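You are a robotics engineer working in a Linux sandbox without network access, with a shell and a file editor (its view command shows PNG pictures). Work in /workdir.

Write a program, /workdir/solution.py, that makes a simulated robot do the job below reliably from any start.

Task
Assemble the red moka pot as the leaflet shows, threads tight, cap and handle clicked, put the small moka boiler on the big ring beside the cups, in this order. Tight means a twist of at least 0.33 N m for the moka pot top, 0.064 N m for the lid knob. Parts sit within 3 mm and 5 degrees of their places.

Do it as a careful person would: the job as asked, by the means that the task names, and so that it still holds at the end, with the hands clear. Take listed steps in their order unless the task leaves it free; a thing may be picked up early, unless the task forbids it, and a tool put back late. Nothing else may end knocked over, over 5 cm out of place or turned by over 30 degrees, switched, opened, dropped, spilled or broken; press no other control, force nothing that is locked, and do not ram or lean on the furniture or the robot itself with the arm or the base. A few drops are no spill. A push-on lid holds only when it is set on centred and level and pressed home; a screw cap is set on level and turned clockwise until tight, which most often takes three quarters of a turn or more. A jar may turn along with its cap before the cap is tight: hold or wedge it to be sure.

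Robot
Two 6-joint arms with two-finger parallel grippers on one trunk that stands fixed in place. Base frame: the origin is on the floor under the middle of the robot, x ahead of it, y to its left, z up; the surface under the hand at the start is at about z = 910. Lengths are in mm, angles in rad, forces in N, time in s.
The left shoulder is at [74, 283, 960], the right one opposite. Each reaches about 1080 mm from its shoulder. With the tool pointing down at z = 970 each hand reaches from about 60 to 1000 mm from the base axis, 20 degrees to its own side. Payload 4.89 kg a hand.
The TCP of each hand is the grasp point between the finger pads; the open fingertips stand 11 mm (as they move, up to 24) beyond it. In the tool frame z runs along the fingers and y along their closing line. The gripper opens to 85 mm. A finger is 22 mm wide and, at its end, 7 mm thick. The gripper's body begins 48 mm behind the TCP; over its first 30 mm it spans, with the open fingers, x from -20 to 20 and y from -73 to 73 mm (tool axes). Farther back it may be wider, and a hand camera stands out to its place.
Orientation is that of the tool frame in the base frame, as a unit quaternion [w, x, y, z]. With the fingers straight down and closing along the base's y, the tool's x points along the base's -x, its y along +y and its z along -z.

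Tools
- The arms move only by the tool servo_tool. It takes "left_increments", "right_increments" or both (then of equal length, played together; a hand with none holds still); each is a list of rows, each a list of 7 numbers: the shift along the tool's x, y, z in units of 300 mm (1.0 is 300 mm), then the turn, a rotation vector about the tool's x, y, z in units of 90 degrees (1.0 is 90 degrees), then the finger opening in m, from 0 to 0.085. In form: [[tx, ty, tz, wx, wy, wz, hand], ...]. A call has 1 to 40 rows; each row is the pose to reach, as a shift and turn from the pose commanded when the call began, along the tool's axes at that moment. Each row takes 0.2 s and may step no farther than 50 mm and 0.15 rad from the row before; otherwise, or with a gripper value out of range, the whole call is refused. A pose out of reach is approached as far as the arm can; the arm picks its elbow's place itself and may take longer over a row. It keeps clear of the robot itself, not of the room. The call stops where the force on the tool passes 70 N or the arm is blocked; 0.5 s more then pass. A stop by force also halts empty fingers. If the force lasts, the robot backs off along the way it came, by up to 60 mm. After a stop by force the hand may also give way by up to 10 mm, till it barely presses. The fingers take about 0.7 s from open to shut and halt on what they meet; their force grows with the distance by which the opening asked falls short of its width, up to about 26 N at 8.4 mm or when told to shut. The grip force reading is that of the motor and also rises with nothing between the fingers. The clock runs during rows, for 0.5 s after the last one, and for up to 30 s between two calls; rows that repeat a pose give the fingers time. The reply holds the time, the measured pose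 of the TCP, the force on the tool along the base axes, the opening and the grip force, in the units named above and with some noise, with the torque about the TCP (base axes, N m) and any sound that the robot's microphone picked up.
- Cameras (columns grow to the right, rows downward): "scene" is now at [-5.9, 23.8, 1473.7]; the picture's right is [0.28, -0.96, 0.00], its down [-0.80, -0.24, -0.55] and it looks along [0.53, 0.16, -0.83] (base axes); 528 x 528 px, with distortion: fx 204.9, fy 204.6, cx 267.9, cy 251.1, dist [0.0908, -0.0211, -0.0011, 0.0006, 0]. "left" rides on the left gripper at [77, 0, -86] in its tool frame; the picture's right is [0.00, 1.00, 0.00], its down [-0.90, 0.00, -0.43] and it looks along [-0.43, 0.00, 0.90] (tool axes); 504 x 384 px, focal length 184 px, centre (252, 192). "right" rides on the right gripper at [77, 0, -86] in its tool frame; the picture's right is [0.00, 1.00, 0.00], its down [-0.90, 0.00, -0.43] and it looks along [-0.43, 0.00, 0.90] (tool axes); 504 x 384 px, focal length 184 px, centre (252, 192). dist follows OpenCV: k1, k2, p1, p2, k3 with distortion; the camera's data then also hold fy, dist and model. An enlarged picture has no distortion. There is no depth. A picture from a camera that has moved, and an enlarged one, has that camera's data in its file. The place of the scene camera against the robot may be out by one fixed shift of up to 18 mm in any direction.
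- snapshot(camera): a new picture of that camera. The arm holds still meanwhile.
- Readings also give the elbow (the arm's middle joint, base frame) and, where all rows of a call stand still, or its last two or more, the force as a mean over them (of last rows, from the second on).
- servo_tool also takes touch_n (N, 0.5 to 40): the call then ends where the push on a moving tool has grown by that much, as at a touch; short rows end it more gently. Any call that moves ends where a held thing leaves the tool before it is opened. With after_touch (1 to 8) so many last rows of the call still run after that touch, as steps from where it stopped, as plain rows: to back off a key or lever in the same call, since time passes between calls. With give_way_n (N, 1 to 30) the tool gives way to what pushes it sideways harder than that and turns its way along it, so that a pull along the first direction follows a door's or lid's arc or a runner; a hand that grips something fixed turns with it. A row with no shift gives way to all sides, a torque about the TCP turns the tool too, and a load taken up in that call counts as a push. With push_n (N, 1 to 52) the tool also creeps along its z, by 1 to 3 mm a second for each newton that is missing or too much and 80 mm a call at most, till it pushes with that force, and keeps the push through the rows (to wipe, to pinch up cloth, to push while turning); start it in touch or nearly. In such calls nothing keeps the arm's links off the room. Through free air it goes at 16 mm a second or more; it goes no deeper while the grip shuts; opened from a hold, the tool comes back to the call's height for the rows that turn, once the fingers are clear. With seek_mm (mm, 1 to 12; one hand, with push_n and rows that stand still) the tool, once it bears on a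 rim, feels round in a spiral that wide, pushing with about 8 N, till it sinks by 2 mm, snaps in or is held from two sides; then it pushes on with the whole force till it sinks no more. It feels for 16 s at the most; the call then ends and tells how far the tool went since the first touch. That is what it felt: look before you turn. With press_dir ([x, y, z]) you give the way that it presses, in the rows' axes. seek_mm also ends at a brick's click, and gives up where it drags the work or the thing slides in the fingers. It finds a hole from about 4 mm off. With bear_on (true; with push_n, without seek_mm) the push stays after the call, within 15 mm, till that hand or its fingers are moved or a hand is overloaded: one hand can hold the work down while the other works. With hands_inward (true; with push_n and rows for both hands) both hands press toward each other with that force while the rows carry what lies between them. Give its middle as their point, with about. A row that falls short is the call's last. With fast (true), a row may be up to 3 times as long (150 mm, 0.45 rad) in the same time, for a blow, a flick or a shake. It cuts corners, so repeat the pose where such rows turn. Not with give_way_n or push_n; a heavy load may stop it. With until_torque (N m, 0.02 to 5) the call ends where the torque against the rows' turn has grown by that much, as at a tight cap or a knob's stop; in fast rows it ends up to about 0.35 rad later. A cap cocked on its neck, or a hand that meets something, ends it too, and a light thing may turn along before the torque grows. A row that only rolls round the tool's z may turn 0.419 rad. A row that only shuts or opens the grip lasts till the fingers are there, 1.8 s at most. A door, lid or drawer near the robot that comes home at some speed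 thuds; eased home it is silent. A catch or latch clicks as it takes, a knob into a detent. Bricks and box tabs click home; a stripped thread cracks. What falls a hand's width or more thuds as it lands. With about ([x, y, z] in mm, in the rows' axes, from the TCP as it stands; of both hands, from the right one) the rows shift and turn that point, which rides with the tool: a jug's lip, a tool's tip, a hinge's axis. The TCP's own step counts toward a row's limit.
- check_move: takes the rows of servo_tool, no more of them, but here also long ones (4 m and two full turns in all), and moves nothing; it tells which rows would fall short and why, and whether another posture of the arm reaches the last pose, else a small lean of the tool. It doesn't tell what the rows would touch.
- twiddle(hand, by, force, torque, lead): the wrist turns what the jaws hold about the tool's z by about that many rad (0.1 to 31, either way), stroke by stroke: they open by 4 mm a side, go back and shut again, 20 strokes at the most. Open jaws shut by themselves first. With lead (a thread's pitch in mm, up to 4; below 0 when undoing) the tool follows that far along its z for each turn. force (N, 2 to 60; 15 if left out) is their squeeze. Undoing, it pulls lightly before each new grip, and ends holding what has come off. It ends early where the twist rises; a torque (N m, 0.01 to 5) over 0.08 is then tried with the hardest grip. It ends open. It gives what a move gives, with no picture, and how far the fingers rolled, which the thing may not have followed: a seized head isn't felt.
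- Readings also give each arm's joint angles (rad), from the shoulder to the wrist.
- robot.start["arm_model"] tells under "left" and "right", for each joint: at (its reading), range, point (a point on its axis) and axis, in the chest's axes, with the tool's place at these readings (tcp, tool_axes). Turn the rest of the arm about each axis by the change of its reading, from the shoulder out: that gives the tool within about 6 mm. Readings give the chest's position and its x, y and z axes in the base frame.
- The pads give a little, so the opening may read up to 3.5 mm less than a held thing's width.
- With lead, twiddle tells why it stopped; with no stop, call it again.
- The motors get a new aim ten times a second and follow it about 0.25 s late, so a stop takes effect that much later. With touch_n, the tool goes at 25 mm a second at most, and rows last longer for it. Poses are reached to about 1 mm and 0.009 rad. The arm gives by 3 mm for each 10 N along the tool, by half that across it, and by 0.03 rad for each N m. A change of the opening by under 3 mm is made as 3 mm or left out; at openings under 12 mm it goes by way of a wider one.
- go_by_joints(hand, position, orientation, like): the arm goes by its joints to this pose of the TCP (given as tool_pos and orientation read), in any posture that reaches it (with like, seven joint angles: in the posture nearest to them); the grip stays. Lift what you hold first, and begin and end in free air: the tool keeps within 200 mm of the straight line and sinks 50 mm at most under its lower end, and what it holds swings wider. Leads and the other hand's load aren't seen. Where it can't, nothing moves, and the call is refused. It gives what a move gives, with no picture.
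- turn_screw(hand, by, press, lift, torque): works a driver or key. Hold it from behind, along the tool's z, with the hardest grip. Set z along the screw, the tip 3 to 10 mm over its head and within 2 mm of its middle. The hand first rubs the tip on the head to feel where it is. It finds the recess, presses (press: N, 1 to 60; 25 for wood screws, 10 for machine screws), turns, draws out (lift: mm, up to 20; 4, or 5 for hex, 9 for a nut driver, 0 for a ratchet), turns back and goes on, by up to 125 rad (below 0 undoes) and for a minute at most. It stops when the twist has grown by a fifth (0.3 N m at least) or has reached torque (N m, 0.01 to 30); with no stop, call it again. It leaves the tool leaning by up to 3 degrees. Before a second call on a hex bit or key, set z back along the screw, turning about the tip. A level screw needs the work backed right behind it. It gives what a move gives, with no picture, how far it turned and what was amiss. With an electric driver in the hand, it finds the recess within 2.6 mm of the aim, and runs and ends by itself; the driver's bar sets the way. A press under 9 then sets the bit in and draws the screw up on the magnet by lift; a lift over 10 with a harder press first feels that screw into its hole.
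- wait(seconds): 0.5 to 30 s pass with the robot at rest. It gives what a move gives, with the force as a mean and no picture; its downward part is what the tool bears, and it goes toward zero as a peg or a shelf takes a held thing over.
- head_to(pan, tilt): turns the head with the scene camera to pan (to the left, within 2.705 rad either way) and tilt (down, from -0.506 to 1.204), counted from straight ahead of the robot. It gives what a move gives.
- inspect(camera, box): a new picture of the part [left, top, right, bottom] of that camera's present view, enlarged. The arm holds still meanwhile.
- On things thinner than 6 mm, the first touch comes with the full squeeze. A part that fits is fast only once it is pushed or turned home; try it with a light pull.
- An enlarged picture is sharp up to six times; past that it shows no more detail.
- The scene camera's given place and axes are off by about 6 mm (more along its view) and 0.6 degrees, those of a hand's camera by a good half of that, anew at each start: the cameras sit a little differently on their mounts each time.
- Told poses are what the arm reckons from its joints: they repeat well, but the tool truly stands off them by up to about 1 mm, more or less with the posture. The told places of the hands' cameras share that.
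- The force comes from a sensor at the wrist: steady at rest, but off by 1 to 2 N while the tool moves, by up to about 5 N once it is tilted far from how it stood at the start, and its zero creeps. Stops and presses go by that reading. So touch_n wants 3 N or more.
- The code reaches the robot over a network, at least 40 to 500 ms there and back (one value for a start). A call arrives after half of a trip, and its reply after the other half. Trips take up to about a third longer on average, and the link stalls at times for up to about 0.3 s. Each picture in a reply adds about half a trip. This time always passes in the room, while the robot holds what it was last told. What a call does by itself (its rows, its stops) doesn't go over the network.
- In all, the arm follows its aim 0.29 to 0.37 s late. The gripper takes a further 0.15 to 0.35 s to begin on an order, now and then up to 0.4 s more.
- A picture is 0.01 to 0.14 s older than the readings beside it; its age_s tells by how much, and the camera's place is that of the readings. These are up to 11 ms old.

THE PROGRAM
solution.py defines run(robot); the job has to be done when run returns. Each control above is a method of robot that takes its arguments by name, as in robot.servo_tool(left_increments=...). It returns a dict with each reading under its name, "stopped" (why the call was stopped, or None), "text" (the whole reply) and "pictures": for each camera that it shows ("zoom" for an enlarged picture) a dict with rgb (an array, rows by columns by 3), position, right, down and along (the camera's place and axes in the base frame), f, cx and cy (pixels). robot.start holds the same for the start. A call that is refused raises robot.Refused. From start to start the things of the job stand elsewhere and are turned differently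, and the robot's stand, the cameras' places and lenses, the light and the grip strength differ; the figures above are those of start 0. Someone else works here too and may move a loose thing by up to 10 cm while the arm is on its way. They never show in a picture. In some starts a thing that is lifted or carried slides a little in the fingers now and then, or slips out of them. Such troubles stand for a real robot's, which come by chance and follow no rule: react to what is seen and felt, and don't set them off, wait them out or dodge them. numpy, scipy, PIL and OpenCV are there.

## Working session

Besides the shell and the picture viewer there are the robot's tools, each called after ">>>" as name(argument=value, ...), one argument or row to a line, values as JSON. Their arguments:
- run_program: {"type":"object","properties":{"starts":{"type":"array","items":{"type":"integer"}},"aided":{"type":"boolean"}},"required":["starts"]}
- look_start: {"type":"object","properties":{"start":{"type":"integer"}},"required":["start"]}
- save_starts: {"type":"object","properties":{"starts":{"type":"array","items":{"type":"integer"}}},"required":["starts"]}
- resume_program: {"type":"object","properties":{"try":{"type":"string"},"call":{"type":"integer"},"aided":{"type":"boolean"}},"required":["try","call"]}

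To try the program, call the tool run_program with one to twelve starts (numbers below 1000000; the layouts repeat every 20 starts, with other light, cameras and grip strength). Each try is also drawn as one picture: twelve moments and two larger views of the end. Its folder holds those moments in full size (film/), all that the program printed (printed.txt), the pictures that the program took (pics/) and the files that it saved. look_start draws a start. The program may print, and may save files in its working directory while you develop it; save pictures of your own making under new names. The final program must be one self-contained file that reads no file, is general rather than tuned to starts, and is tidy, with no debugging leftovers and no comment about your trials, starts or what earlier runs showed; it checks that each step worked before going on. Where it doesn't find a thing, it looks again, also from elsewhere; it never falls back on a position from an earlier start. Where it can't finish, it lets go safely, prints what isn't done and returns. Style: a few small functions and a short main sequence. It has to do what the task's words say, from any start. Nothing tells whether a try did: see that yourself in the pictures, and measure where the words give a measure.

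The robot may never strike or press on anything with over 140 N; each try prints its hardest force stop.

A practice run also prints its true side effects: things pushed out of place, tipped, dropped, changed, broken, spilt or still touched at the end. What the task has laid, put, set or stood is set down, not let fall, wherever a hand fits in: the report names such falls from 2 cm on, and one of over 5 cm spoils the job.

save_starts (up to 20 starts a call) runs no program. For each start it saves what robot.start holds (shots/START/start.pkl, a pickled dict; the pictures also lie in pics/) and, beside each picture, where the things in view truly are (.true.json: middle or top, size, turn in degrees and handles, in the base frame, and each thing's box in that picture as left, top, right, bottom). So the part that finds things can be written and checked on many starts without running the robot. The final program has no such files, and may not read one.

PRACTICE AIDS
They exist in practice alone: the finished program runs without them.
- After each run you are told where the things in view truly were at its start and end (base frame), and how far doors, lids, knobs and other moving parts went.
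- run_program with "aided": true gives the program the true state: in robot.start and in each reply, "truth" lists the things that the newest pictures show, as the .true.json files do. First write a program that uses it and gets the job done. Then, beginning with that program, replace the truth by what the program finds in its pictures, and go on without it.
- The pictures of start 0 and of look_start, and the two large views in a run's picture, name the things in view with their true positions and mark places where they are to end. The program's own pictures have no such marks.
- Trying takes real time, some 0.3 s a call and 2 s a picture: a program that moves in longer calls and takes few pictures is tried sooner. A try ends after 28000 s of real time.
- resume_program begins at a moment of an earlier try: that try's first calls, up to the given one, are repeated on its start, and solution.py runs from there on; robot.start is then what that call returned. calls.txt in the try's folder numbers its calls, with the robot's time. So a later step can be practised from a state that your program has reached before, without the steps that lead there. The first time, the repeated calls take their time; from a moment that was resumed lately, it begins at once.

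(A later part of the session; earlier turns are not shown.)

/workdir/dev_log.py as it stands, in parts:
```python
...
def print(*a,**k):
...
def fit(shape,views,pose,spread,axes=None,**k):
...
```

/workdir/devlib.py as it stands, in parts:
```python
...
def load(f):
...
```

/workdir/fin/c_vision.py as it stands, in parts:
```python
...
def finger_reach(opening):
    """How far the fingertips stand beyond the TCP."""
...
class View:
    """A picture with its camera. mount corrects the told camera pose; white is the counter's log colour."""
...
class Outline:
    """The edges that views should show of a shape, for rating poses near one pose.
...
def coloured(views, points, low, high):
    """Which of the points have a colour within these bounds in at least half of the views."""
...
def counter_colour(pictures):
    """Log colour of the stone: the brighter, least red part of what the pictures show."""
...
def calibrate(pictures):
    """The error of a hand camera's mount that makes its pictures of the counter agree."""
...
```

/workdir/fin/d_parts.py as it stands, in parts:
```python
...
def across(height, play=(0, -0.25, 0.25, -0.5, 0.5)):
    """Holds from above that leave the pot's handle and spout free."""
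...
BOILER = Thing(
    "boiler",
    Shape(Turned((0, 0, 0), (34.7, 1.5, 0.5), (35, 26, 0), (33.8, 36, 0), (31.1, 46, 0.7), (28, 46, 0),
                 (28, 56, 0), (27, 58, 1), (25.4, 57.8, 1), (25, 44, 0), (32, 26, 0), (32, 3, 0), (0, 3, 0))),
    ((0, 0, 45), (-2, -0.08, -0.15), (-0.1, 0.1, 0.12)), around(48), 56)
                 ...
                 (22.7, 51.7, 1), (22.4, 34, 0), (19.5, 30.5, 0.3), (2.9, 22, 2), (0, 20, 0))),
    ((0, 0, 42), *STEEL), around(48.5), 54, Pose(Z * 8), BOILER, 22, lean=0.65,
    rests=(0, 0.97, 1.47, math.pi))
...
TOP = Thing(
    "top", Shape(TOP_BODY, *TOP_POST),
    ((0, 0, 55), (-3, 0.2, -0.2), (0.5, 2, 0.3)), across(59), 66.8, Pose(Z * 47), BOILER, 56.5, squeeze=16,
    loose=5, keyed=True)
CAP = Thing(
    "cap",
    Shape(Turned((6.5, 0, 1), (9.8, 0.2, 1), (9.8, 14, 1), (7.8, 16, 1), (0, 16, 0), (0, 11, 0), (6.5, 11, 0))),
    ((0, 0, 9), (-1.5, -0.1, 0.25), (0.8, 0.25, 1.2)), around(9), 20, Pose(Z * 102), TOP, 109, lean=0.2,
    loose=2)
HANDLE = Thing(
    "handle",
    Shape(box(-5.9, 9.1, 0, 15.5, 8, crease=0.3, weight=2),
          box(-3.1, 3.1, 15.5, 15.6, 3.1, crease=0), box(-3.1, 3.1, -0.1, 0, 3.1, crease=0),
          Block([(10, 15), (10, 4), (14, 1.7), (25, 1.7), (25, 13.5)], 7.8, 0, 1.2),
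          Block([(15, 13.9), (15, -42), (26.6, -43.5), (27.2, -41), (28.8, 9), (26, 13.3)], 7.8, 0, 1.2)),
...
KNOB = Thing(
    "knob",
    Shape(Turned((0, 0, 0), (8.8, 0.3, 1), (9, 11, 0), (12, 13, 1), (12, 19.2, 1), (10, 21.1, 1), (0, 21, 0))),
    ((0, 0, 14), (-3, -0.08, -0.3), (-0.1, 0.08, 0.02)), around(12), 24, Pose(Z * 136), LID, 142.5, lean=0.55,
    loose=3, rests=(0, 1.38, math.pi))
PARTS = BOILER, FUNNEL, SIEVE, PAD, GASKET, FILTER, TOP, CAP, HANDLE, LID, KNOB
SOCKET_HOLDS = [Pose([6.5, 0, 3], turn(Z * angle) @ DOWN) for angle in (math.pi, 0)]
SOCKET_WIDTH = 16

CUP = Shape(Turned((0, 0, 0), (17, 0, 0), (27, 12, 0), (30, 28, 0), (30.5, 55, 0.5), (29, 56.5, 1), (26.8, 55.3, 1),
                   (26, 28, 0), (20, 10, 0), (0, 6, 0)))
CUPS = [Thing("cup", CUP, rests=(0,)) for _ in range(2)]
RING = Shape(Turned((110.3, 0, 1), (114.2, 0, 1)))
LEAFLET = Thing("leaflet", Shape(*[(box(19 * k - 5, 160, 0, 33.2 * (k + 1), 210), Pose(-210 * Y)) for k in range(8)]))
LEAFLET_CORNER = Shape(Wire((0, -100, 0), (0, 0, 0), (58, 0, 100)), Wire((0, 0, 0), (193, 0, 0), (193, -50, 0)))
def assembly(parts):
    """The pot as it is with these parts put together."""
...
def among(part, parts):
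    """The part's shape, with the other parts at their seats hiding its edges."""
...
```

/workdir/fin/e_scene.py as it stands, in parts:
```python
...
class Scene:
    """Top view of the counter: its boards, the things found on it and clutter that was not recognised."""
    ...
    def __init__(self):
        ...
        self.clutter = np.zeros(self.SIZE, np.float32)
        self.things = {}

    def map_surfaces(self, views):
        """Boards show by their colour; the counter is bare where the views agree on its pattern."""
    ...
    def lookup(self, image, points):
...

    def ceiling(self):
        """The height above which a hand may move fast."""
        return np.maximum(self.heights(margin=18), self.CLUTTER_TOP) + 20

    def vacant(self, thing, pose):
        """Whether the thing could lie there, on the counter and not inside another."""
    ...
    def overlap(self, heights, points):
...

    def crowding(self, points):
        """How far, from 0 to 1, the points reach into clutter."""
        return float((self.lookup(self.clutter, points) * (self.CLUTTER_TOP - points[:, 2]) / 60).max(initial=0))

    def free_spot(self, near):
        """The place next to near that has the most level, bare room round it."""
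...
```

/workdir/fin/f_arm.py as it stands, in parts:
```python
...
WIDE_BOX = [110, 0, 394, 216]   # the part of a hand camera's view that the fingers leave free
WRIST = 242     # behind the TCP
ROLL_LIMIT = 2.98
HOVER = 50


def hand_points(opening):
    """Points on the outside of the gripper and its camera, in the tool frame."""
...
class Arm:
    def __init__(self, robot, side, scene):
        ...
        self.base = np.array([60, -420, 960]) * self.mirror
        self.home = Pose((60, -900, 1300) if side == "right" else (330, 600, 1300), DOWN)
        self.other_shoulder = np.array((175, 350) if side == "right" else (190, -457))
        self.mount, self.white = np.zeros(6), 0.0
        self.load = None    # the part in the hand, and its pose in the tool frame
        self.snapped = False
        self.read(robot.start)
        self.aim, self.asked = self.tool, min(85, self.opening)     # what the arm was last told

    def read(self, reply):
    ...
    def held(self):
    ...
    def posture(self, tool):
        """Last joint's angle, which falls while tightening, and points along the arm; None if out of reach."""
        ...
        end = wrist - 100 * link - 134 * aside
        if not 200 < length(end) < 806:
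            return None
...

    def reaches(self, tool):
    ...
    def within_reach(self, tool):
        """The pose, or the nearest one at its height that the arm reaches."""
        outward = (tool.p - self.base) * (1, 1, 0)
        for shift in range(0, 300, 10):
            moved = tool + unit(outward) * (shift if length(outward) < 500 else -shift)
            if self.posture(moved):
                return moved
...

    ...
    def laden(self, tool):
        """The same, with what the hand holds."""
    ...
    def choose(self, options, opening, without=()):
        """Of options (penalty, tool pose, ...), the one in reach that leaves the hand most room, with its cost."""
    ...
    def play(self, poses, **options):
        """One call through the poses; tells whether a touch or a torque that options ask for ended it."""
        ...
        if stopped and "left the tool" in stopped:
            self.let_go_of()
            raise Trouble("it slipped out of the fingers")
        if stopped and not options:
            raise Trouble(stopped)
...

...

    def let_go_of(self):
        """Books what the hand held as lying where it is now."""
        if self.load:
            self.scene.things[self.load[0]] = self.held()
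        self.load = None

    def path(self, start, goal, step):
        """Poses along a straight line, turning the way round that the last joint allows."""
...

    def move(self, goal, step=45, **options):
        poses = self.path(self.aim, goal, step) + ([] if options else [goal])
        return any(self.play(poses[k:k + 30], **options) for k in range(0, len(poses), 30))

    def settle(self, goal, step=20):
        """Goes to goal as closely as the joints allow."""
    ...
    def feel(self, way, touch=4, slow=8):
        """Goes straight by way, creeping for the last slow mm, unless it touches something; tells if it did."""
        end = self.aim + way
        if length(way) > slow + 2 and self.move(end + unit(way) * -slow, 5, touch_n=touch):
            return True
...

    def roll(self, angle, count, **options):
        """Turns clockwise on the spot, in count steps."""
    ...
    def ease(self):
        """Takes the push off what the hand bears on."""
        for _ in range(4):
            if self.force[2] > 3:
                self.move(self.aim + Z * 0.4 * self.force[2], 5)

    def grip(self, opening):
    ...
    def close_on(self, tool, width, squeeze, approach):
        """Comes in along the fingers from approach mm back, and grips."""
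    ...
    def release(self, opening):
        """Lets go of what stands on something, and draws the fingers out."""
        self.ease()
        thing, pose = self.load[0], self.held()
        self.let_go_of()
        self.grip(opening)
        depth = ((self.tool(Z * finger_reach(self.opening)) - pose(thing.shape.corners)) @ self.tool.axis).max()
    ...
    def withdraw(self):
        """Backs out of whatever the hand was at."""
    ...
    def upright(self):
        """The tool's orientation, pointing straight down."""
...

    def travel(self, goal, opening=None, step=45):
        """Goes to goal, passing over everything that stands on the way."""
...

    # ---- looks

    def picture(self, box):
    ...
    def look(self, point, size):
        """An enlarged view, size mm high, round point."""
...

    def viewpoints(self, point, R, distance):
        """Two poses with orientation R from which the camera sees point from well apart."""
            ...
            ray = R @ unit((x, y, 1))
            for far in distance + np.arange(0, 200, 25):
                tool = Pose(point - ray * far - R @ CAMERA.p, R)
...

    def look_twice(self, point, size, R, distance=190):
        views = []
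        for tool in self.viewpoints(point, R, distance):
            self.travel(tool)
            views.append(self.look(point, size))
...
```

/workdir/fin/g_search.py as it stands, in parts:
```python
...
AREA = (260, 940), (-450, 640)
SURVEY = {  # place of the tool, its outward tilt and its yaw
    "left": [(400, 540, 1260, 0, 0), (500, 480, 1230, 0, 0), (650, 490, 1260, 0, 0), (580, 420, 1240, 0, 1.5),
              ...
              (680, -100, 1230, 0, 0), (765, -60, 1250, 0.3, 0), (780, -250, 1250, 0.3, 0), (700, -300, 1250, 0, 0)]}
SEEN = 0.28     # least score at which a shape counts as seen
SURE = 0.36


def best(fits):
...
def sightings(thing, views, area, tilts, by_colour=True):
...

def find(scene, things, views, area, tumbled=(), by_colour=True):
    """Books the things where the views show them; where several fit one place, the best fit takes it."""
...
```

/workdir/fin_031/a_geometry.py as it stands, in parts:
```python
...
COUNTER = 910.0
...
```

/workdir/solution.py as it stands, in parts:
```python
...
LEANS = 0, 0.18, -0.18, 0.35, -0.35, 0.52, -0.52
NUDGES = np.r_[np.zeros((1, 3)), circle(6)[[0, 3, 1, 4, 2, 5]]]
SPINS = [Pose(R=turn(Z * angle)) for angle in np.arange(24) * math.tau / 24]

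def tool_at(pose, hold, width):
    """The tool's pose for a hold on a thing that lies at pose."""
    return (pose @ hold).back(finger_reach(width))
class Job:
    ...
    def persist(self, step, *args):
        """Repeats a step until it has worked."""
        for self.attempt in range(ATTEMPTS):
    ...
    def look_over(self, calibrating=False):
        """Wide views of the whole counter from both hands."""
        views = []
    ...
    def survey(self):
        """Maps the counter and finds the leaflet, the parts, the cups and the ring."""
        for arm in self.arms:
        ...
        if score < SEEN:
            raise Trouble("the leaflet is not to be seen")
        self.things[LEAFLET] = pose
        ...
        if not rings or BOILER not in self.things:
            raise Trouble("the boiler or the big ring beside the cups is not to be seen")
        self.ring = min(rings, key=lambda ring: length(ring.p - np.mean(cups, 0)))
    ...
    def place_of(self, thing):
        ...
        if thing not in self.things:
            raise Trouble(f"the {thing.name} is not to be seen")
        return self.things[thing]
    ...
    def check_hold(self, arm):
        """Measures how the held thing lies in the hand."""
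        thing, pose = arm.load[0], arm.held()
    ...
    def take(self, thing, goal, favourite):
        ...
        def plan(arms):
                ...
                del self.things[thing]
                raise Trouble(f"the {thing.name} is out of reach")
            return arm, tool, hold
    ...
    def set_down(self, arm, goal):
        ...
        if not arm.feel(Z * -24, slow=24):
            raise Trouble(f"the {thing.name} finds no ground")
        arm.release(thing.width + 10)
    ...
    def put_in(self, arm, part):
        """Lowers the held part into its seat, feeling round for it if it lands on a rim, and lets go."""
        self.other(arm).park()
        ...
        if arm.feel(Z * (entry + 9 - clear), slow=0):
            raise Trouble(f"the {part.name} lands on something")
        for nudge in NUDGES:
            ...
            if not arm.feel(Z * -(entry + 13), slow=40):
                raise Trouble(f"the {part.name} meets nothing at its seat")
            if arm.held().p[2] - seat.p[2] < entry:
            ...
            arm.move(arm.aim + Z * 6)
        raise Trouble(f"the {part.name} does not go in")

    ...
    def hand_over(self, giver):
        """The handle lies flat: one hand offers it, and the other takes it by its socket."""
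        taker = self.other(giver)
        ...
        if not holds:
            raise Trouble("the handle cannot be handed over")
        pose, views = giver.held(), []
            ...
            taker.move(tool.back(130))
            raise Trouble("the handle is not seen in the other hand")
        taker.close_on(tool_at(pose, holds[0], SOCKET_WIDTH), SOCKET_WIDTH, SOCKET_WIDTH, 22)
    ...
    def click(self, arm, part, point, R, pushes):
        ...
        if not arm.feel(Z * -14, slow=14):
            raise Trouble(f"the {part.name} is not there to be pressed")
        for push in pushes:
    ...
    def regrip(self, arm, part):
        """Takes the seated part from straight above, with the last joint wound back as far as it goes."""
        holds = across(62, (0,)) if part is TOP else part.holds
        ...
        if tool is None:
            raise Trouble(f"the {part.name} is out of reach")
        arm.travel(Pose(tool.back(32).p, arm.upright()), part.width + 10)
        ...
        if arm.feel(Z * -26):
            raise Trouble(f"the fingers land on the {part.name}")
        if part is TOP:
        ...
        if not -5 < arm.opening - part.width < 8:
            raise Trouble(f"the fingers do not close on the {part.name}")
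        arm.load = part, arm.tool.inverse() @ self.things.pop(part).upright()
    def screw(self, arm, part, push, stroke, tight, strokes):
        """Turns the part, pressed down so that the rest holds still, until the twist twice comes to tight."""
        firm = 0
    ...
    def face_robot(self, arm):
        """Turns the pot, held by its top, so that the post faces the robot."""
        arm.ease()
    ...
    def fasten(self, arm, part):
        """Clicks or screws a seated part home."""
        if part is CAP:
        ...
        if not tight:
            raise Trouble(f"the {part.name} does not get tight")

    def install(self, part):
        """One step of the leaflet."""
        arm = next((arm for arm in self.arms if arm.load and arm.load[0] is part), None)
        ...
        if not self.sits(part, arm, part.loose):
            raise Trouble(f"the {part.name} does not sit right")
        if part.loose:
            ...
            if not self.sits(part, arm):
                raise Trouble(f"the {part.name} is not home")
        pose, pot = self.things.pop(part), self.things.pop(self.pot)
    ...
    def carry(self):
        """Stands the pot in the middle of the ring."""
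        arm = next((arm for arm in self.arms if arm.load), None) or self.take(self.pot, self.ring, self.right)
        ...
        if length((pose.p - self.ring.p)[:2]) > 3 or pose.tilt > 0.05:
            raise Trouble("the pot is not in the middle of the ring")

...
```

View /workdir/pics/x.png

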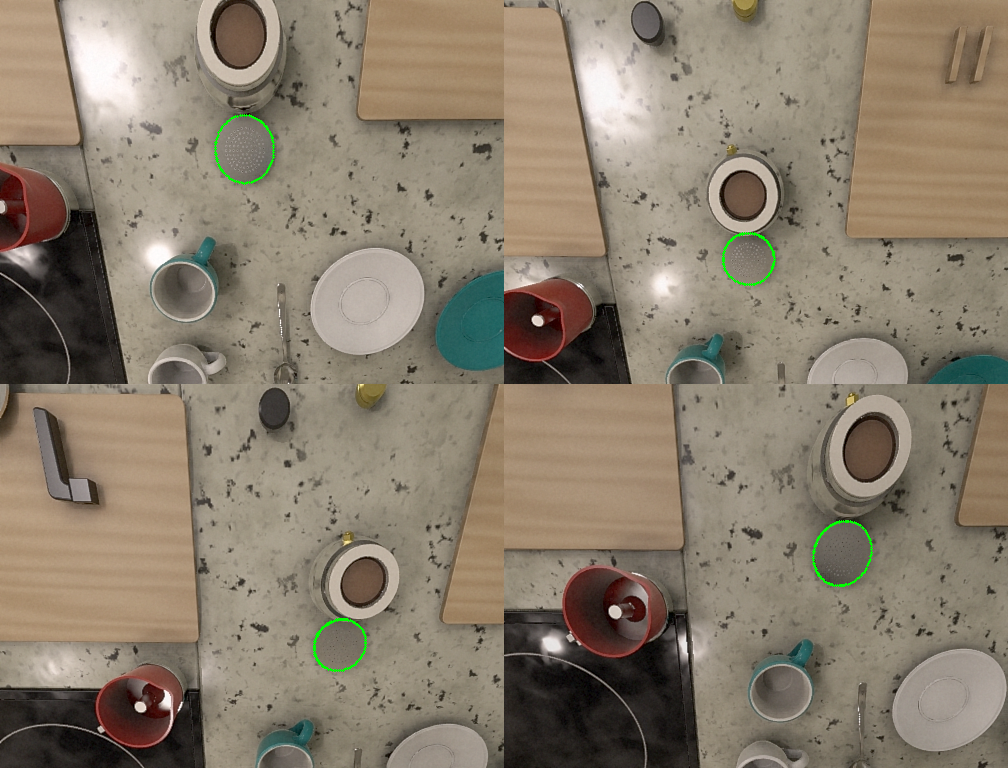

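```bash
cd /workdir; cp -r fin fin_037; python3 - <<'E'
import re
def sub(f,a,b):
    s=open(f).read(); assert s.count(a)==1,(f,a,s.count(a)); open(f,'w').write(s.replace(a,b))
f='fin/e_scene.py'
sub(f,"        self.things = {}\n","        self.things, self.last_seen = {}, {}\n\n    def lose(self, thing):\n        \"\"\"Notes that the thing is not where it is booked.\"\"\"\n        self.last_seen[thing] = self.things.pop(thing)(thing.shape.middle)\n")
sub(f,'''    def ceiling(self):
        """The height above which a hand may move fast."""
        return np.maximum(self.heights(margin=18), self.CLUTTER_TOP) + 20
''','''    def ceiling(self, laden=False):
        """The height above which a hand may move fast; loads are carried low."""
        return np.maximum(self.heights(margin=18), COUNTER + 25 if laden else self.CLUTTER_TOP) + 18
''')
sub(f,'''    def crowding(self, points):''','''    def cluttered(self, points):
        return self.lookup(self.clutter, np.asarray(points))

    def crowding(self, points):''')
sub(f,"(self.lookup(self.clutter, points) * (self.CLUTTER_TOP","(self.cluttered(points) * (self.CLUTTER_TOP")
f='fin/f_arm.py'
sub(f,"ROLL_LIMIT = 2.98\n","ROLL_LIMIT = 2.98\nPAN_LIMIT = -0.92   # farther outward, the shoulder's housing swings out to the counter's edge\n")
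sub(f,"Pose((60, -900, 1300) if side == \"right\" else (330, 600, 1300), DOWN)","Pose((520, -640, 1300) if side == \"right\" else (420, 560, 1300), DOWN)")
sub(f,"np.array((175, 350) if side == \"right\" else (190, -457))","np.array([170, 293]) * self.mirror[:2]")
sub(f,"        if not 200 < length(end) < 806:","        if pan < PAN_LIMIT or not 200 < length(end) < 806:")
sub(f,'''        outward = (tool.p - self.base) * (1, 1, 0)
        for shift in range(0, 300, 10):
            moved = tool + unit(outward) * (shift if length(outward) < 500 else -shift)
''','''        outward = (tool.p - self.base) * (1, 1, 0)
        for shift in range(0, 300, 10):
            moved = tool + shift * (unit(unit(outward) + X) if length(outward) < 550 else -unit(outward))
''')
sub(f,"        self.snapped = False\n        self.read(robot.start)\n","        self.snapped, self.free_force = False, 0.0\n        self.read(robot.start)\n")
sub(f,'''            self.let_go_of()
            raise Trouble("it slipped out of the fingers")
''','''            raise self.dropped()
''')
sub(f,'''    def let_go_of(self):
        """Books what the hand held as lying where it is now."""
        if self.load:
            self.scene.things[self.load[0]] = self.held()
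        self.load = None
''','''    def unload(self):
        """Books what the hand held as lying where it is now."""
        thing = self.load[0]
        self.scene.things[thing], self.load = self.held(), None
        return thing

    def dropped(self):
        if self.load:
            self.scene.lose(self.unload())
        return Trouble("the thing has slipped out of the fingers")
''')
sub(f,'''    def move(self, goal, step=45, **options):
        poses = self.path(self.aim, goal, step) + ([] if options else [goal])
        return any(self.play(poses[k:k + 30], **options) for k in range(0, len(poses), 30))
''','''    def follow(self, stations, step=48, **options):
        poses = [pose for start, goal in zip([self.aim, *stations], stations) for pose in self.path(start, goal, step)]
        poses += [] if options else stations[-1:]
        return any(self.play(poses[k:k + 30], **options) for k in range(0, len(poses), 30))

    def move(self, goal, step=45, **options):
        return self.follow([goal], step, **options)
''')
sub(f,"        end = self.aim + way\n","        end, self.free_force = self.aim + way, self.force[2]\n")
sub(f,'''            if self.force[2] > 3:
                self.move(self.aim + Z * 0.4 * self.force[2], 5)
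''','''            if (push := self.force[2] - self.free_force) > 4:
                self.move(self.aim + Z * 0.35 * push, 5)
''')
sub(f,'''        thing, pose = self.load[0], self.held()
        self.let_go_of()
''','''        pose, thing = self.held(), self.unload()
''')
s=open(f).read()
a=s.index("    def travel(self"); b=s.index("    # ---- looks")
s=s[:a]+'''    def route(self, goal, bow, heights):
        """The cost and the stations of a way to goal that is bowed sideways and rises over what stands there."""
        line, aside = [self.aim, *self.path(self.aim, goal, 35)], bow * np.cross(Z, unit(goal.p - self.aim.p))
        steps = np.arange(len(line))
        poses = [self.within_reach(pose + aside * math.sin(math.pi * k / steps[-1])) for k, pose in enumerate(line)]
        needs = np.array([self.scene.overlap(heights, self.laden(pose)) for pose in poses])
        rises = (needs - 28 * (abs(steps[:, None] - steps) - 1).clip(0)).max(1).clip(0)
        cost = rises.sum() + abs(bow) + 15 * self.scene.cluttered([pose.p for pose in poses]).sum()
        return cost, [self.within_reach(pose + Z * rise) for pose, rise in zip(poses, rises)]

    def travel(self, goal, opening=None):
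        """Goes to goal, clear of everything that stands on the way; with a load, round it rather than over it."""
        heights = self.scene.ceiling(bool(self.load))
        bows = (0, 50, -50, 90, -90) if self.load and length((goal.p - self.aim.p)[:2]) > 150 else (0,)
        first, *stations = min((self.route(goal, bow, heights) for bow in bows), key=lambda route: route[0])[1]
        if length(first.p - self.aim.p) > 3:
            self.move(first)
        self.asked = self.asked if opening is None else min(85, opening)
        self.follow(stations + ([stations[-1], goal] if length(stations[-1].p - goal.p) > 0.1 else []))

    def parked(self):
        return length(self.tool.p - self.home.p) < 10

    def park(self):
        if not self.parked():
            self.travel(self.home)

'''+s[b:]
s=s.replace('''    def look_twice(self, point, size, R, distance=190):
        views = []
        for tool in self.viewpoints(point, R, distance):
''','''    def look_twice(self, point, size, R=DOWN):
        views = []
        for tool in self.viewpoints(point, R):
''').replace("def viewpoints(self, point, R, distance):","def viewpoints(self, point, R):").replace("for far in distance + np.arange(0, 200, 25):","for far in range(190, 390, 25):")
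open(f,'w').write(s)

f='fin/g_search.py'
sub(f,"SURE = 0.36\n","SURE = 0.36\nCLEAR = 0.45\n")
s=open(f).read()
a=s.index("def find(scene")
s=s[:a]+'''def fit_anyhow(thing, views, pose):
    """Where close views show the thing, near pose or lying there in some other way."""
    first, score = fit_thing(thing, views, pose)
    if score > CLEAR:
        return first, score
    area = [(middle - 32, middle + 32) for middle in pose(thing.shape.middle)[:2]]
    other = best(sightings(thing, views, area, thing.rests, by_colour=False))[0]
    rival = best([fit_thing(thing, views, pose, 8, 0.25, blur=3, starts=64), fit_thing(thing, views, other or first)])
    return rival if rival[1] > score + 0.03 else (first, score)


def fit_on_pot(part, built, views, seat, askew):
    """Where the views show the part on the pot. Rims lower down, or of another colour, are not the part's."""
    shape, middle = among(part, built), seat(part.shape.middle)
    fits = [fit_thing(part, views, seat + Z * part.loose / 2, 2, 0.1, shape)]
    for tilt in 0.4 * NUDGES if askew else ():
        start = Pose(middle + 8 * Z, turn(tilt) @ seat.R) @ Pose(-part.shape.middle)
        pose, score = fit_thing(part, views, start, 8, 0.2, shape, blur=3)
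        fits.append((pose, score - 0.04))
    probe, low, high = part.colour
    slack = np.array([9, 9 if part is TOP else 0.08, 9])
    return best((pose, score) for pose, score in fits if pose(part.shape.middle)[2] > middle[2] - 2.2
                and coloured(views, pose([probe]), low - slack, high + slack)[0])


def find(scene, things, views):
    """Books the things that lie the usual way up; where several fit one place, the best fit takes it."""
    seen = {}
    for thing in things:
        scene.things.pop(thing, None)
        if thing.shape not in seen:
            seen[thing.shape] = [*sightings(thing, views, AREA, thing.rests[:1])]
    found = [(score, thing, pose) for thing in things for pose, score in seen[thing.shape]]
    for score, thing, pose in sorted(found, key=lambda entry: -entry[0]):
        if score > SEEN and thing not in scene.things and scene.vacant(thing, pose):
            scene.things[thing] = pose


def candidates(scene, thing, views, area, by_colour):
    """Separate free places at which a lost thing may lie, the likeliest first."""
    found = [(score - 0.08 * scene.cluttered(pose(thing.shape.middle)), pose)
             for pose, score in sightings(thing, views, area, thing.rests, by_colour) if scene.vacant(thing, pose)]
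    poses = []
    for merit, pose in sorted(found, key=lambda entry: -entry[0]):
        if merit > 0.15 and all(length(pose(thing.shape.middle) - other(thing.shape.middle)) > 20 for other in poses):
            poses.append(pose)
    return poses[:3]
'''
s=s.replace("SEEN = 0.28 ","NUDGES = np.r_[np.zeros((1, 3)), circle(6)[[0, 3, 1, 4, 2, 5]]]\nSEEN = 0.28 ")
open(f,'w').write(s)
sub('fin/d_parts.py',"BOILER, 22, lean=0.65,","BOILER, 22, lean=0.9,")
E
cat > fin/h_job.py <<'E'


# ---------------------------------------------------------------- the job

ATTEMPTS = 10
LEANS = np.arange(-15, 16) * 0.175
SPINS = [Pose(R=turn(Z * angle)) for angle in np.arange(24) * math.tau / 24]


def tool_at(pose, hold, width):
    """The tool's pose for a hold on a thing that lies at pose."""
    return (pose @ hold).back(finger_reach(width))


class Job:
    def __init__(self, robot):
        self.scene = Scene()
        self.things = self.scene.things
        self.arms = self.left, self.right = [Arm(robot, side, self.scene) for side in ("left", "right")]
        self.built, self.pot, self.ring = [BOILER], BOILER, None
        self.attempt, self.random, self.zero = 0, np.random.default_rng(0), 0.0

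    def other(self, arm):
        return self.right if arm is self.left else self.left

    def holder(self):
        return next((arm for arm in self.arms if arm.load), None)

    def arm_for(self, point):
        """The arm that is at work, unless point is well on the other one's side; the other arm gets out of the way."""
        arm = self.holder() or min(self.arms, key=lambda arm: arm.mirror[1] * point[1] + 360 * arm.parked())
        self.other(arm).park()
        return arm

    def persist(self, step, *args):
        """Repeats a step until it has worked."""
        for self.attempt in range(ATTEMPTS):
            try:
                for arm in self.arms if self.attempt else ():
                    arm.withdraw()
                return step(*args)
            except Trouble as trouble:
                problem = str(trouble)
                print(f"Trouble: {problem}")
        raise Trouble(problem)

    # ---- looking

    def look_over(self, calibrating=False):
        """Wide views of the whole counter from both hands."""
        views = []
        for arm in self.right, self.left:
            self.other(arm).park()
            pictures, shift = [], self.random.uniform(-30, 30, 3) * (1, 1, 0) * min(self.attempt, 1)
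            for *place, tilt, yaw in SURVEY[arm.side]:
                arm.travel(arm.within_reach(Pose(place + shift, pointing(X * tilt - Z, yaw))))
                pictures.append(arm.picture(WIDE_BOX))
            if calibrating:
                arm.mount, arm.white = calibrate(pictures), counter_colour(pictures)
            views += [View(picture, arm.mount, arm.white) for picture in pictures]
        return views

    def look_round(self, place):
        """Wide views of the counter round a place."""
        arm, views = self.arm_for(place), []
        for shift in circle(4) * 70:
            arm.travel(arm.within_reach(Pose(shift + (place[0] + 30, place[1], COUNTER + 240), DOWN)))
            views.append(View(arm.picture(WIDE_BOX), arm.mount, arm.white))
        return views

    def survey(self):
        """Maps the counter and finds the leaflet, the parts, the cups and the ring."""
        for arm in self.arms:
            arm.move(arm.aim + Z * max(0, 1280 - arm.tool.p[2]))
        views = self.look_over(calibrating=True)
        self.scene.map_surfaces(views)
        pose, score = best(flat_sightings(LEAFLET_CORNER, views, ((280, 700), (-650, -150)),
                                          np.arange(-0.35, 0.36, 0.05), COUNTER))
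        if score < SEEN:
            raise Trouble("the leaflet is not to be seen")
        self.things[LEAFLET] = pose
        find(self.scene, [*PARTS, *CUPS], views)
        cups = [self.things[cup].p for cup in CUPS if cup in self.things]
        rings = [pose for pose, score in flat_sightings(RING, views, ((560, 1050), (-800, 200)), [0], COUNTER + 2)
                 if score > SURE and any(length(pose.p - cup) < 400 for cup in cups)]
        if not rings or BOILER not in self.things:
            raise Trouble("the boiler or the big ring beside the cups is not to be seen")
        self.ring = min(rings, key=lambda ring: length(ring.p - np.mean(cups, 0)))
        for part in PARTS:
            if part not in self.things:
                self.see_on_counter(part, views, AREA)

    def see_on_counter(self, thing, views, area):
        """Looks closely at the places where wide views may show the thing; books it and tells if it is there."""
        fits = []
        for pose in candidates(self.scene, thing, views, area, by_colour=self.attempt % 3 < 2):
            middle = pose(thing.shape.middle)
            if best(fits)[1] < CLEAR:
                pose, score = fit_anyhow(thing, self.arm_for(middle).look_twice(middle, thing.shape.size + 50), pose)
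                fits.append((pose, score * self.scene.vacant(thing, pose)))
        return self.book(thing, *best(fits), SURE if self.attempt < 4 else SEEN)

    def see_on_pot(self, part, askew=False):
        """Looks for the part in its seat, or also askew on the pot; books it and tells if it is there."""
        seat = self.seat(part)
        views = self.arm_for(seat.p).look_twice(seat(part.shape.middle * (1, 1, 0) + Z * 0.8 * part.shape.height),
                                                part.shape.size + (70 if askew else 35))
        return self.book(part, *fit_on_pot(part, self.built, views, seat, askew), SURE if askew else SEEN)

    def book(self, thing, pose, score, least):
        if score > least:
            self.things[thing] = pose
        elif thing in self.things:
            self.scene.lose(thing)
        return score > least

    def look_for(self, thing):
        """Searches for a lost thing: on the pot, round its last place, then everywhere."""
        place = self.scene.last_seen.get(thing)
        if place is not None:
            if thing is not self.pot and length((place - self.place_of(self.pot).p)[:2]) < 100:
                if self.see_on_pot(thing, askew=True):
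                    return True
                self.see_pot(self.arm_for(place), self.things[self.pot](Z * max(50, thing.entered - 5)))
            area = [(max(low, middle - 160), middle + 160) for middle, (low, _) in zip(place, AREA)]
            if self.see_on_counter(thing, self.look_round(place), area):
                return True
        return self.see_on_counter(thing, self.look_over(), AREA)

    def place_of(self, thing):
        if thing not in self.things and not self.look_for(thing):
            raise Trouble(f"the {thing.name} is not to be seen")
        return self.things[thing]

    def locate(self, thing, views, fitter=fit_anyhow):
        """Books the thing where close views show it, if the newest of them still does."""
        pose, score = fitter(thing, views, self.things[thing])
        newest = Outline(thing.shape, views[-1:], pose).score(np.zeros((1, 3)), 0.5)[0]
        if not self.book(thing, pose, min(score, newest + 0.06), SEEN):
            raise Trouble(f"the {thing.name} is not where it was seen")
        return pose

    def see_pot(self, arm, point):
        self.other(arm).park()
        views = arm.look_twice(point, 110, arm.upright() if arm.load else DOWN)
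        self.locate(self.pot, views)
        return views

    def check_hold(self, arm):
        """Measures how the held thing lies in the hand."""
        thing, pose = arm.load[0], arm.held()
        view = arm.look(pose(thing.shape.middle), thing.shape.size + 24)
        close = fit(thing.shape, [view], pose, (1, 0.5, 1, 0.02, 0.05, 0.02), arm.tool.R, blur=1)
        far = fit(thing.shape, [view], pose, (5, 1, 5, 0.06, 0.25, 0.1), arm.tool.R, starts=64)
        pose, score = far if far[1] > close[1] + 0.08 else close
        if score > SEEN:
            arm.load = thing, arm.tool.inverse() @ pose
        elif abs(arm.opening - max(arm.asked, 0)) < 1 or arm.opening < thing.width - 8:
            raise arm.dropped()

    # ---- taking and setting down

    def grasps(self, thing, arm, goal):
        """Options (penalty, tool pose, hold) for taking the thing, at best so that it can go straight to goal."""
        for hold, lean in itertools.product(thing.holds, LEANS):
            hold = hold @ Pose(R=turn(Y * lean)) @ Pose(Z * min(2.5, 5 * abs(lean)))
            tool = tool_at(self.things[thing], hold, thing.width)
            if tool.axis[2] < -0.6 and abs(tool.R[2, 1]) < 0.5:
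                direct = abs(lean) <= thing.lean and (goal is None or any(
                    arm.reaches(tool_at(goal @ spin, hold, thing.width) + Z * 40) for spin in SPINS[::2]))
                yield 10 * abs(lean) + 40 * (not direct) + self.attempt * self.random.random(), tool, hold

    def plan(self, thing, goal, arms):
        """The arm, the tool's pose and the hold for taking the thing; the first of arms is preferred."""
        self.place_of(thing)
        plans = [(*arm.choose(self.grasps(thing, arm, goal), min(85, thing.width + 12), [thing]), arm) for arm in arms]
        _, tool, hold, arm = min(plans, key=lambda plan: plan[0] - 6 * (plan[3] is arms[0]))
        if tool is None:
            self.scene.lose(thing)
            raise Trouble(f"the {thing.name} is out of reach")
        return arm, tool, hold

    def take(self, thing, goal, arm, R):
        """Looks at the thing with the tool turned to R, and picks it up."""
        self.other(arm).park()
        arm.asked, size = min(85, thing.width + 12), 1.25 * thing.shape.size + 20
        views = arm.look_twice(self.things[thing](thing.shape.middle), size, R)
        pose = self.locate(thing, views)
        _, tool, hold = self.plan(thing, goal, [arm])
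        arm.travel(tool.back(HOVER))
        pose = self.locate(thing, views + [arm.look(pose(thing.shape.middle), size)], fit_thing)
        tool = tool_at(pose, hold, thing.width)
        lift = self.scene.overlap(self.scene.heights([thing], 0), tool(hand_points(thing.width))) + 0.7
        arm.close_on(tool + Z * lift * (0 < lift < 8), thing.width, thing.squeeze, HOVER - 8)
        inside = arm.tool.inverse() @ self.things.pop(thing)
        arm.load = thing, inside + Y * -inside(hold.p)[1]
        arm.move(arm.aim + Z * 15, 5)
        self.check_hold(arm)

    def set_down(self, arm, place):
        """Stands what the arm holds at place, as upright as the hand can."""
        (thing, inside), options = arm.load, []
        for spin, most in itertools.product(SPINS, (0.4, 0.6, 0.8, 1.0)):
            tool = spin @ inside.inverse()
            rest = max(0, math.pi - tool.tilt - most)
            tool = Pose(place, turn(unit(np.cross(tool.axis, -Z)) * rest)) @ tool
            options.append((25 * rest, tool + Z * (place[2] - (tool @ inside)(thing.shape.corners)[:, 2].min()), spin))
        tool = arm.choose(options, arm.asked)[1]
        if tool is None:
            raise Trouble(f"{place.round()} is out of reach")
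        pose = tool @ inside
        arm.travel(tool + Z * 20)
        self.check_hold(arm)
        if length(turn_vector(inside.R.T @ arm.load[1].R)) > 0.15:
            raise Trouble(f"the {thing.name} has turned in the fingers")
        arm.settle(pose @ arm.load[1].inverse() + Z * 12)
        if not arm.feel(Z * -24, slow=24):
            raise Trouble(f"the {thing.name} finds no ground")
        arm.release(thing.width + 10)

    def set_aside(self, arm):
        self.set_down(arm, self.scene.free_spot(arm.held().p * (1, 0.8, 1)))

    # ---- assembling

    def seat(self, part):
        return self.place_of(self.pot).upright() @ part.seat

    def seated(self, part, slack):
        """Whether the part is booked at its seat, or at most slack above it."""
        off = self.place_of(part).p - self.seat(part).p
        return self.things[part].tilt < 0.06 and length(off[:2]) < 4 and off[2] < slack

    def measure_seat(self, part, arm):
        """The part's seat as the arm sees it, from the part that is to take it."""
        views = self.see_pot(arm, self.place_of(self.pot)(part.seat.p * (0.5, 0.5, 0) + Z * max(50, part.entered - 5)))
        host = fit(among(part.host, self.built), views, self.seat(part.host), (1, 1, 0, 0, 0, 0.03 * part.host.keyed),
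                   blur=1)[0]
        return host @ part.host.seat.inverse() @ part.seat

    def put_in(self, arm, part, seat):
        """Lowers the held part into its seat, feeling round for it if it lands on a rim, and lets go."""
        self.other(arm).park()
        tools = [(seat @ spin @ arm.load[1].inverse(), spin) for spin in (SPINS[:1] if part is HANDLE else SPINS)]
        _, tool, spin = arm.choose([(length(turn_vector(DOWN @ tool.R)), tool, spin) for tool, spin in tools
                                    if math.pi - tool.tilt < part.lean + 0.15], arm.asked, [self.pot])
        if tool is None:
            self.set_aside(arm)
            raise Trouble(f"the {part.name} has to be taken anew")
        entry = part.entered - part.seat.p[2]
        clear = max(entry + 25, 72 - part.seat.p[2])
        arm.travel(tool + Z * (clear + 3))
        self.check_hold(arm)
        if length(turn_vector((tool.R.T @ (tool := seat @ spin @ arm.load[1].inverse()).R))) > 0.15:
            raise Trouble(f"the {part.name} has turned in the fingers")
        arm.settle(tool + Z * clear)
        if arm.feel(Z * (entry + 9 - clear), slow=0):
            raise Trouble(f"the {part.name} lands on something")
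        for nudge in NUDGES:
            arm.settle(tool + nudge + Z * (entry + 9), 8)
            if not arm.feel(Z * -(entry + 13), slow=40):
                raise Trouble(f"the {part.name} meets nothing at its seat")
            if arm.held().p[2] - seat.p[2] < entry:
                return arm.release(arm.opening + 7)
            arm.move(arm.aim + Z * 6)
        raise Trouble(f"the {part.name} does not go in")

    def offer(self, giver, taker):
        """Holds the handle out beside the pot and gives the hold by which the taker can bring it to its seat."""
        R, inside, options = pointing((Y - Z) * giver.mirror, math.pi / 2 * giver.mirror[1]), giver.load[1], []
        holds = [hold for hold in SOCKET_HOLDS if taker.reaches(tool_at(self.seat(HANDLE), hold, SOCKET_WIDTH))]
        for place in self.place_of(self.pot).p + 140 * (Z + circle(12)):
            tool = Pose(place, R) @ Pose(-inside.p)
            cost, _, hold = taker.choose([(k, tool_at(tool @ inside, hold, SOCKET_WIDTH), hold)
                                          for k, hold in enumerate(holds)], SOCKET_WIDTH + 14)
            options.append((cost + 5 * self.scene.cluttered(place) + 0.02 * length(tool.p - giver.tool.p), tool, hold))
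        _, tool, hold = giver.choose(options, giver.asked)
        if hold is None:
            self.set_aside(giver)
            raise Trouble("the handle cannot be handed over")
        giver.travel(tool)
        self.check_hold(giver)
        return hold

    def hand_over(self, giver):
        """The handle lies flat: one hand offers it, and the other takes it by its socket."""
        taker = self.other(giver)
        taker.park()
        hold, pose, views = self.offer(giver, taker), giver.held(), []
        tool = tool_at(pose, hold, SOCKET_WIDTH)
        taker.travel(tool.back(130), SOCKET_WIDTH + 14)
        for shift in (-50, -30, -70), (-10, 40, -70), (0, 0, -35):
            taker.settle(tool @ Pose(shift), 45)
            views.append(taker.look(pose((10, 0, -5)), 85))
        pose, score = fit(HANDLE.shape, views, pose, (2, 2, 2, 0.05, 0.05, 0.05))
        if score < SEEN:
            raise Trouble("the handle is not seen in the other hand")
        taker.close_on(tool_at(pose, hold, SOCKET_WIDTH), SOCKET_WIDTH, SOCKET_WIDTH, 22)
        inside = taker.tool.inverse() @ pose
        giver.load, taker.load = None, (HANDLE, inside + Y * -inside(hold.p)[1])
        giver.grip(HANDLE.width + 12)
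        giver.move(giver.aim.back(90), 20)
        giver.park()
        self.check_hold(taker)

    def bring(self, part):
        """Looks at the part's seat, picks the part up and puts it in."""
        seat = None
        if not self.holder():
            goal, arms = (None, self.arms[::-1]) if part is HANDLE else (self.seat(part), self.arms)
            arm, tool, _ = self.plan(part, goal, arms)
            seat = self.measure_seat(part, self.other(arm) if part is HANDLE else arm)
            self.take(part, goal, arm, tool.R)
        if part is HANDLE and abs(self.holder().load[1].R[2, 1]) > 0.7:
            self.hand_over(self.holder())
        self.put_in(self.holder(), part, seat or self.measure_seat(part, self.holder()))

    def click(self, arm, part, point, most):
        """Presses on a point of the part, harder and harder up to most; tells if it was heard to snap home."""
        tool = Pose(self.things[part].upright()(point), arm.upright()).back(finger_reach(0))
        arm.travel(tool.back(25), 0)
        arm.settle(tool.back(8))
        if not arm.feel(Z * -14, slow=14):
            raise Trouble(f"the {part.name} is not there to be pressed")
        arm.snapped = False
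        for push in range(8, most + 1, 4):
            if not arm.snapped:
                arm.play([arm.aim] * 4, push_n=push)
        arm.play([arm.aim] * 4, push_n=20)
        arm.ease()
        arm.move(arm.aim + Z * 30)
        return arm.snapped

    def regrip(self, arm, part):
        """Takes the seated part from straight above, with the last joint wound back as far as it goes."""
        holds = across(62, (0,)) if part is TOP else part.holds
        tools = [tool_at(self.things[part].upright(), hold, part.width) for hold in holds]
        tool = max(filter(arm.reaches, tools), key=lambda tool: arm.posture(tool)[0], default=None)
        if tool is None:
            raise Trouble(f"the {part.name} is out of reach")
        arm.travel(Pose(tool.back(32).p, arm.upright()), part.width + 10)
        angle = arm.posture(arm.aim)[0] - arm.posture(tool)[0]
        arm.roll(angle, int(abs(angle) / 0.4) + 1)
        arm.settle(tool.back(26))
        self.zero = arm.torque[2]
        if arm.feel(Z * -26):
            raise Trouble(f"the fingers land on the {part.name}")
        if part is TOP:
            arm.grip(72)
            arm.feel(Z * -45, 5, slow=15)
        arm.grip(part.width - part.squeeze - 4)
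        if not -5 < arm.opening - part.width < 8:
            arm.grip(part.width + 10)
            raise Trouble(f"the fingers do not close on the {part.name}")
        arm.load = part, arm.tool.inverse() @ self.things.pop(part).upright()

    def screw(self, arm, part, push, stroke, tight, strokes):
        """Turns the part, pressed down so that the rest holds still, until the twist twice comes to tight."""
        firm = 0
        for _ in range(strokes):
            if arm.load and arm.posture(arm.tool)[0] < stroke - ROLL_LIMIT:
                arm.release(part.width + 10)
            if not arm.load:
                self.regrip(arm, part)
            arm.roll(stroke, 5, push_n=push)
            firm = firm + 1 if arm.torque[2] - self.zero > tight else 0
            if firm == 2:
                return True
        return False

    def face_robot(self, arm):
        """Turns the pot, held by its top, so that the post faces the robot."""
        arm.ease()
        post = arm.held().R[:, 0]
        angles = math.pi - math.atan2(post[1], post[0]) + np.array([0, 0.2, -0.2])
        tools = [Pose(arm.aim.p, turn(Z * angle) @ arm.aim.R) for angle in angles]
        arm.move(next(filter(arm.reaches, tools), arm.aim))

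    def tighten(self, arm, part):
        try:
            if part is KNOB:
                return self.screw(arm, part, 10, 0.7, 0.08, 40)
            self.screw(arm, part, 8, 0.7, 0.11, 17)
            tight = self.screw(arm, part, 46, 0.1, 0.42, 8) or self.screw(arm, part, 52, 0.1, 0.4, 8)
            self.face_robot(arm)
            return tight
        finally:
            if arm.load:
                arm.release(part.width + 10)

    def fasten(self, part):
        """Clicks or screws a seated part home."""
        arm, slack = self.arm_for(self.things[part].p), 1.6
        if part in PRESS_POINTS:
            slack = slack if self.click(arm, part, *PRESS_POINTS[part]) else 1.0
        elif not self.tighten(arm, part):
            raise Trouble(f"the {part.name} does not get tight")
        if not (self.see_on_pot(part) and self.seated(part, slack)):
            raise Trouble(f"the {part.name} is not home")

    def install(self, part):
        """One step of the leaflet."""
        if self.holder() or not self.seated(part, part.loose + 1.6):
            self.bring(part)
        if not (self.see_on_pot(part) and self.seated(part, part.loose + 1.6)):
            raise Trouble(f"the {part.name} does not sit right")
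        if part.loose:
            self.fasten(part)
        pose, pot = self.things.pop(part), self.things.pop(self.pot)
        self.built.append(part)
        self.pot = assembly(self.built)
        self.things[self.pot] = pose @ part.seat.inverse() if part is TOP else pot

    def carry(self):
        """Stands the pot in the middle of the ring."""
        if not self.holder():
            arm, tool, _ = self.plan(self.pot, self.ring, self.arms[::-1])
            self.take(self.pot, self.ring, arm, tool.R)
        arm = self.holder()
        self.set_down(arm, self.ring.p)
        pose = self.locate(self.pot, arm.look_twice(self.things[self.pot](Z * 110), 140, arm.upright()))
        if length((pose.p - self.ring.p)[:2]) > 3 or pose.tilt > 0.05:
            raise Trouble("the pot is not in the middle of the ring")

    def clear_hands(self):
        """Sets down whatever is still held and moves both hands away."""
        if self.holder():
            self.set_aside(self.holder())
        for arm in sorted(self.arms, key=lambda arm: -arm.tool.p[2]):
            arm.park()


def run(robot):
    job = Job(robot)
    steps = [("finding the parts", job.survey),
             *((f"fitting the {part.name}", job.install, part) for part in PARTS[1:]),
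             ("standing the pot on the ring", job.carry)]
    try:
        while steps:
            job.persist(*steps[0][1:])
            del steps[0]
        print("The moka pot is assembled and stands on the ring.")
    except Trouble:
        print("Not done:", ", ".join(step[0] for step in steps))
    try:
        job.persist(job.clear_hands)
    except Trouble:
        print("Not done: clearing the hands")
E
python3 - <<'E'
def sub(f,a,b):
    s=open(f).read(); assert s.count(a)==1,(f,a,s.count(a)); open(f,'w').write(s.replace(a,b))
sub('/workdir/fin/d_parts.py',"SOCKET_WIDTH = 16\n","SOCKET_WIDTH = 16\nPRESS_POINTS = {CAP: ((0, 0, 16), 28), HANDLE: ((6.5, 0, 15.5), 32)}     # where to press, and how hard at most\n")
E
grep -n "check_hold" runs/03[57]*/trace.txt | awk '{for(i=1;i<=NF;i++) if($i=="at"){n=$4; print n,$(i-1); break}}' | sort | awk '{a[$1]=a[$1]" "$2} END{for(k in a) print k,substr(a[k],1,60)}'; grep -h " 1  \[" runs/037_start7/trace.txt | awk '{for(i=1;i<=NF;i++) if($i=="g") printf "%s/%s ",$(i+1),$(i+2)}'
```

```text
sieve  0.51 0.51 0.51 0.51 0.51 0.52 0.53 0.53 0.53 0.53 0.55 0.55
funnel  0.51 0.51 0.54 0.54 0.55 0.55 0.56 0.57 0.57 0.57 0.58 0.58
cap  0.55 0.55 0.61 0.61 0.64 0.65 0.65 0.65
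lid  0.46 0.47 0.52 0.52
gasket  0.40 0.40 0.45 0.45 0.52 0.52 0.52 0.52 0.56 0.56 0.56 0.57
pot  0.42 0.42
knob  0.57 0.57 0.62 0.62
coffee  0.46 0.46 0.48 0.49 0.52 0.52 0.56 0.56 0.56 0.56 0.56 0.56
top  0.44 0.44 0.44 0.44 0.45 0.45 0.46 0.46 0.46 0.46 0.47 0.47
filter  0.28 0.28 0.52 0.52 0.58 0.58 0.60 0.60 0.61 0.61 0.62 0.62
handle  0.43 0.51 0.51 0.54 0.54 0.55 0.58 0.59
54.2/34.0 61.2/0.1 42.1/31.7 49.1/0.0 36.7/4.4 44.1/0.1 11.7/31.0 18.3/0.1 52.3/38.5 52.3/38.6 59.3/0.2 65.9/38.3 73.3/0.0 72.2/0.0 71.0/28.7 77.2/0.1 72.5/0.1 71.8/29.7 77.2/0.0 72.2/0.0 71.0/35.4 77.2/0.1 19.1/30.4 26.1/0.0 12.5/33.7 16.0/39.1 25.4/0.1 23.0/0.0 67.5/38.6 75.3/0.2 23.8/32.3 30.4/0.0 23.8/38.7 34.3/0.0 23.8/39.0 34.3/0.1 23.8/38.9 34.3/0.1 23.8/38.7 34.3/0.1 66.7/38.7 77.6/0.2 
```

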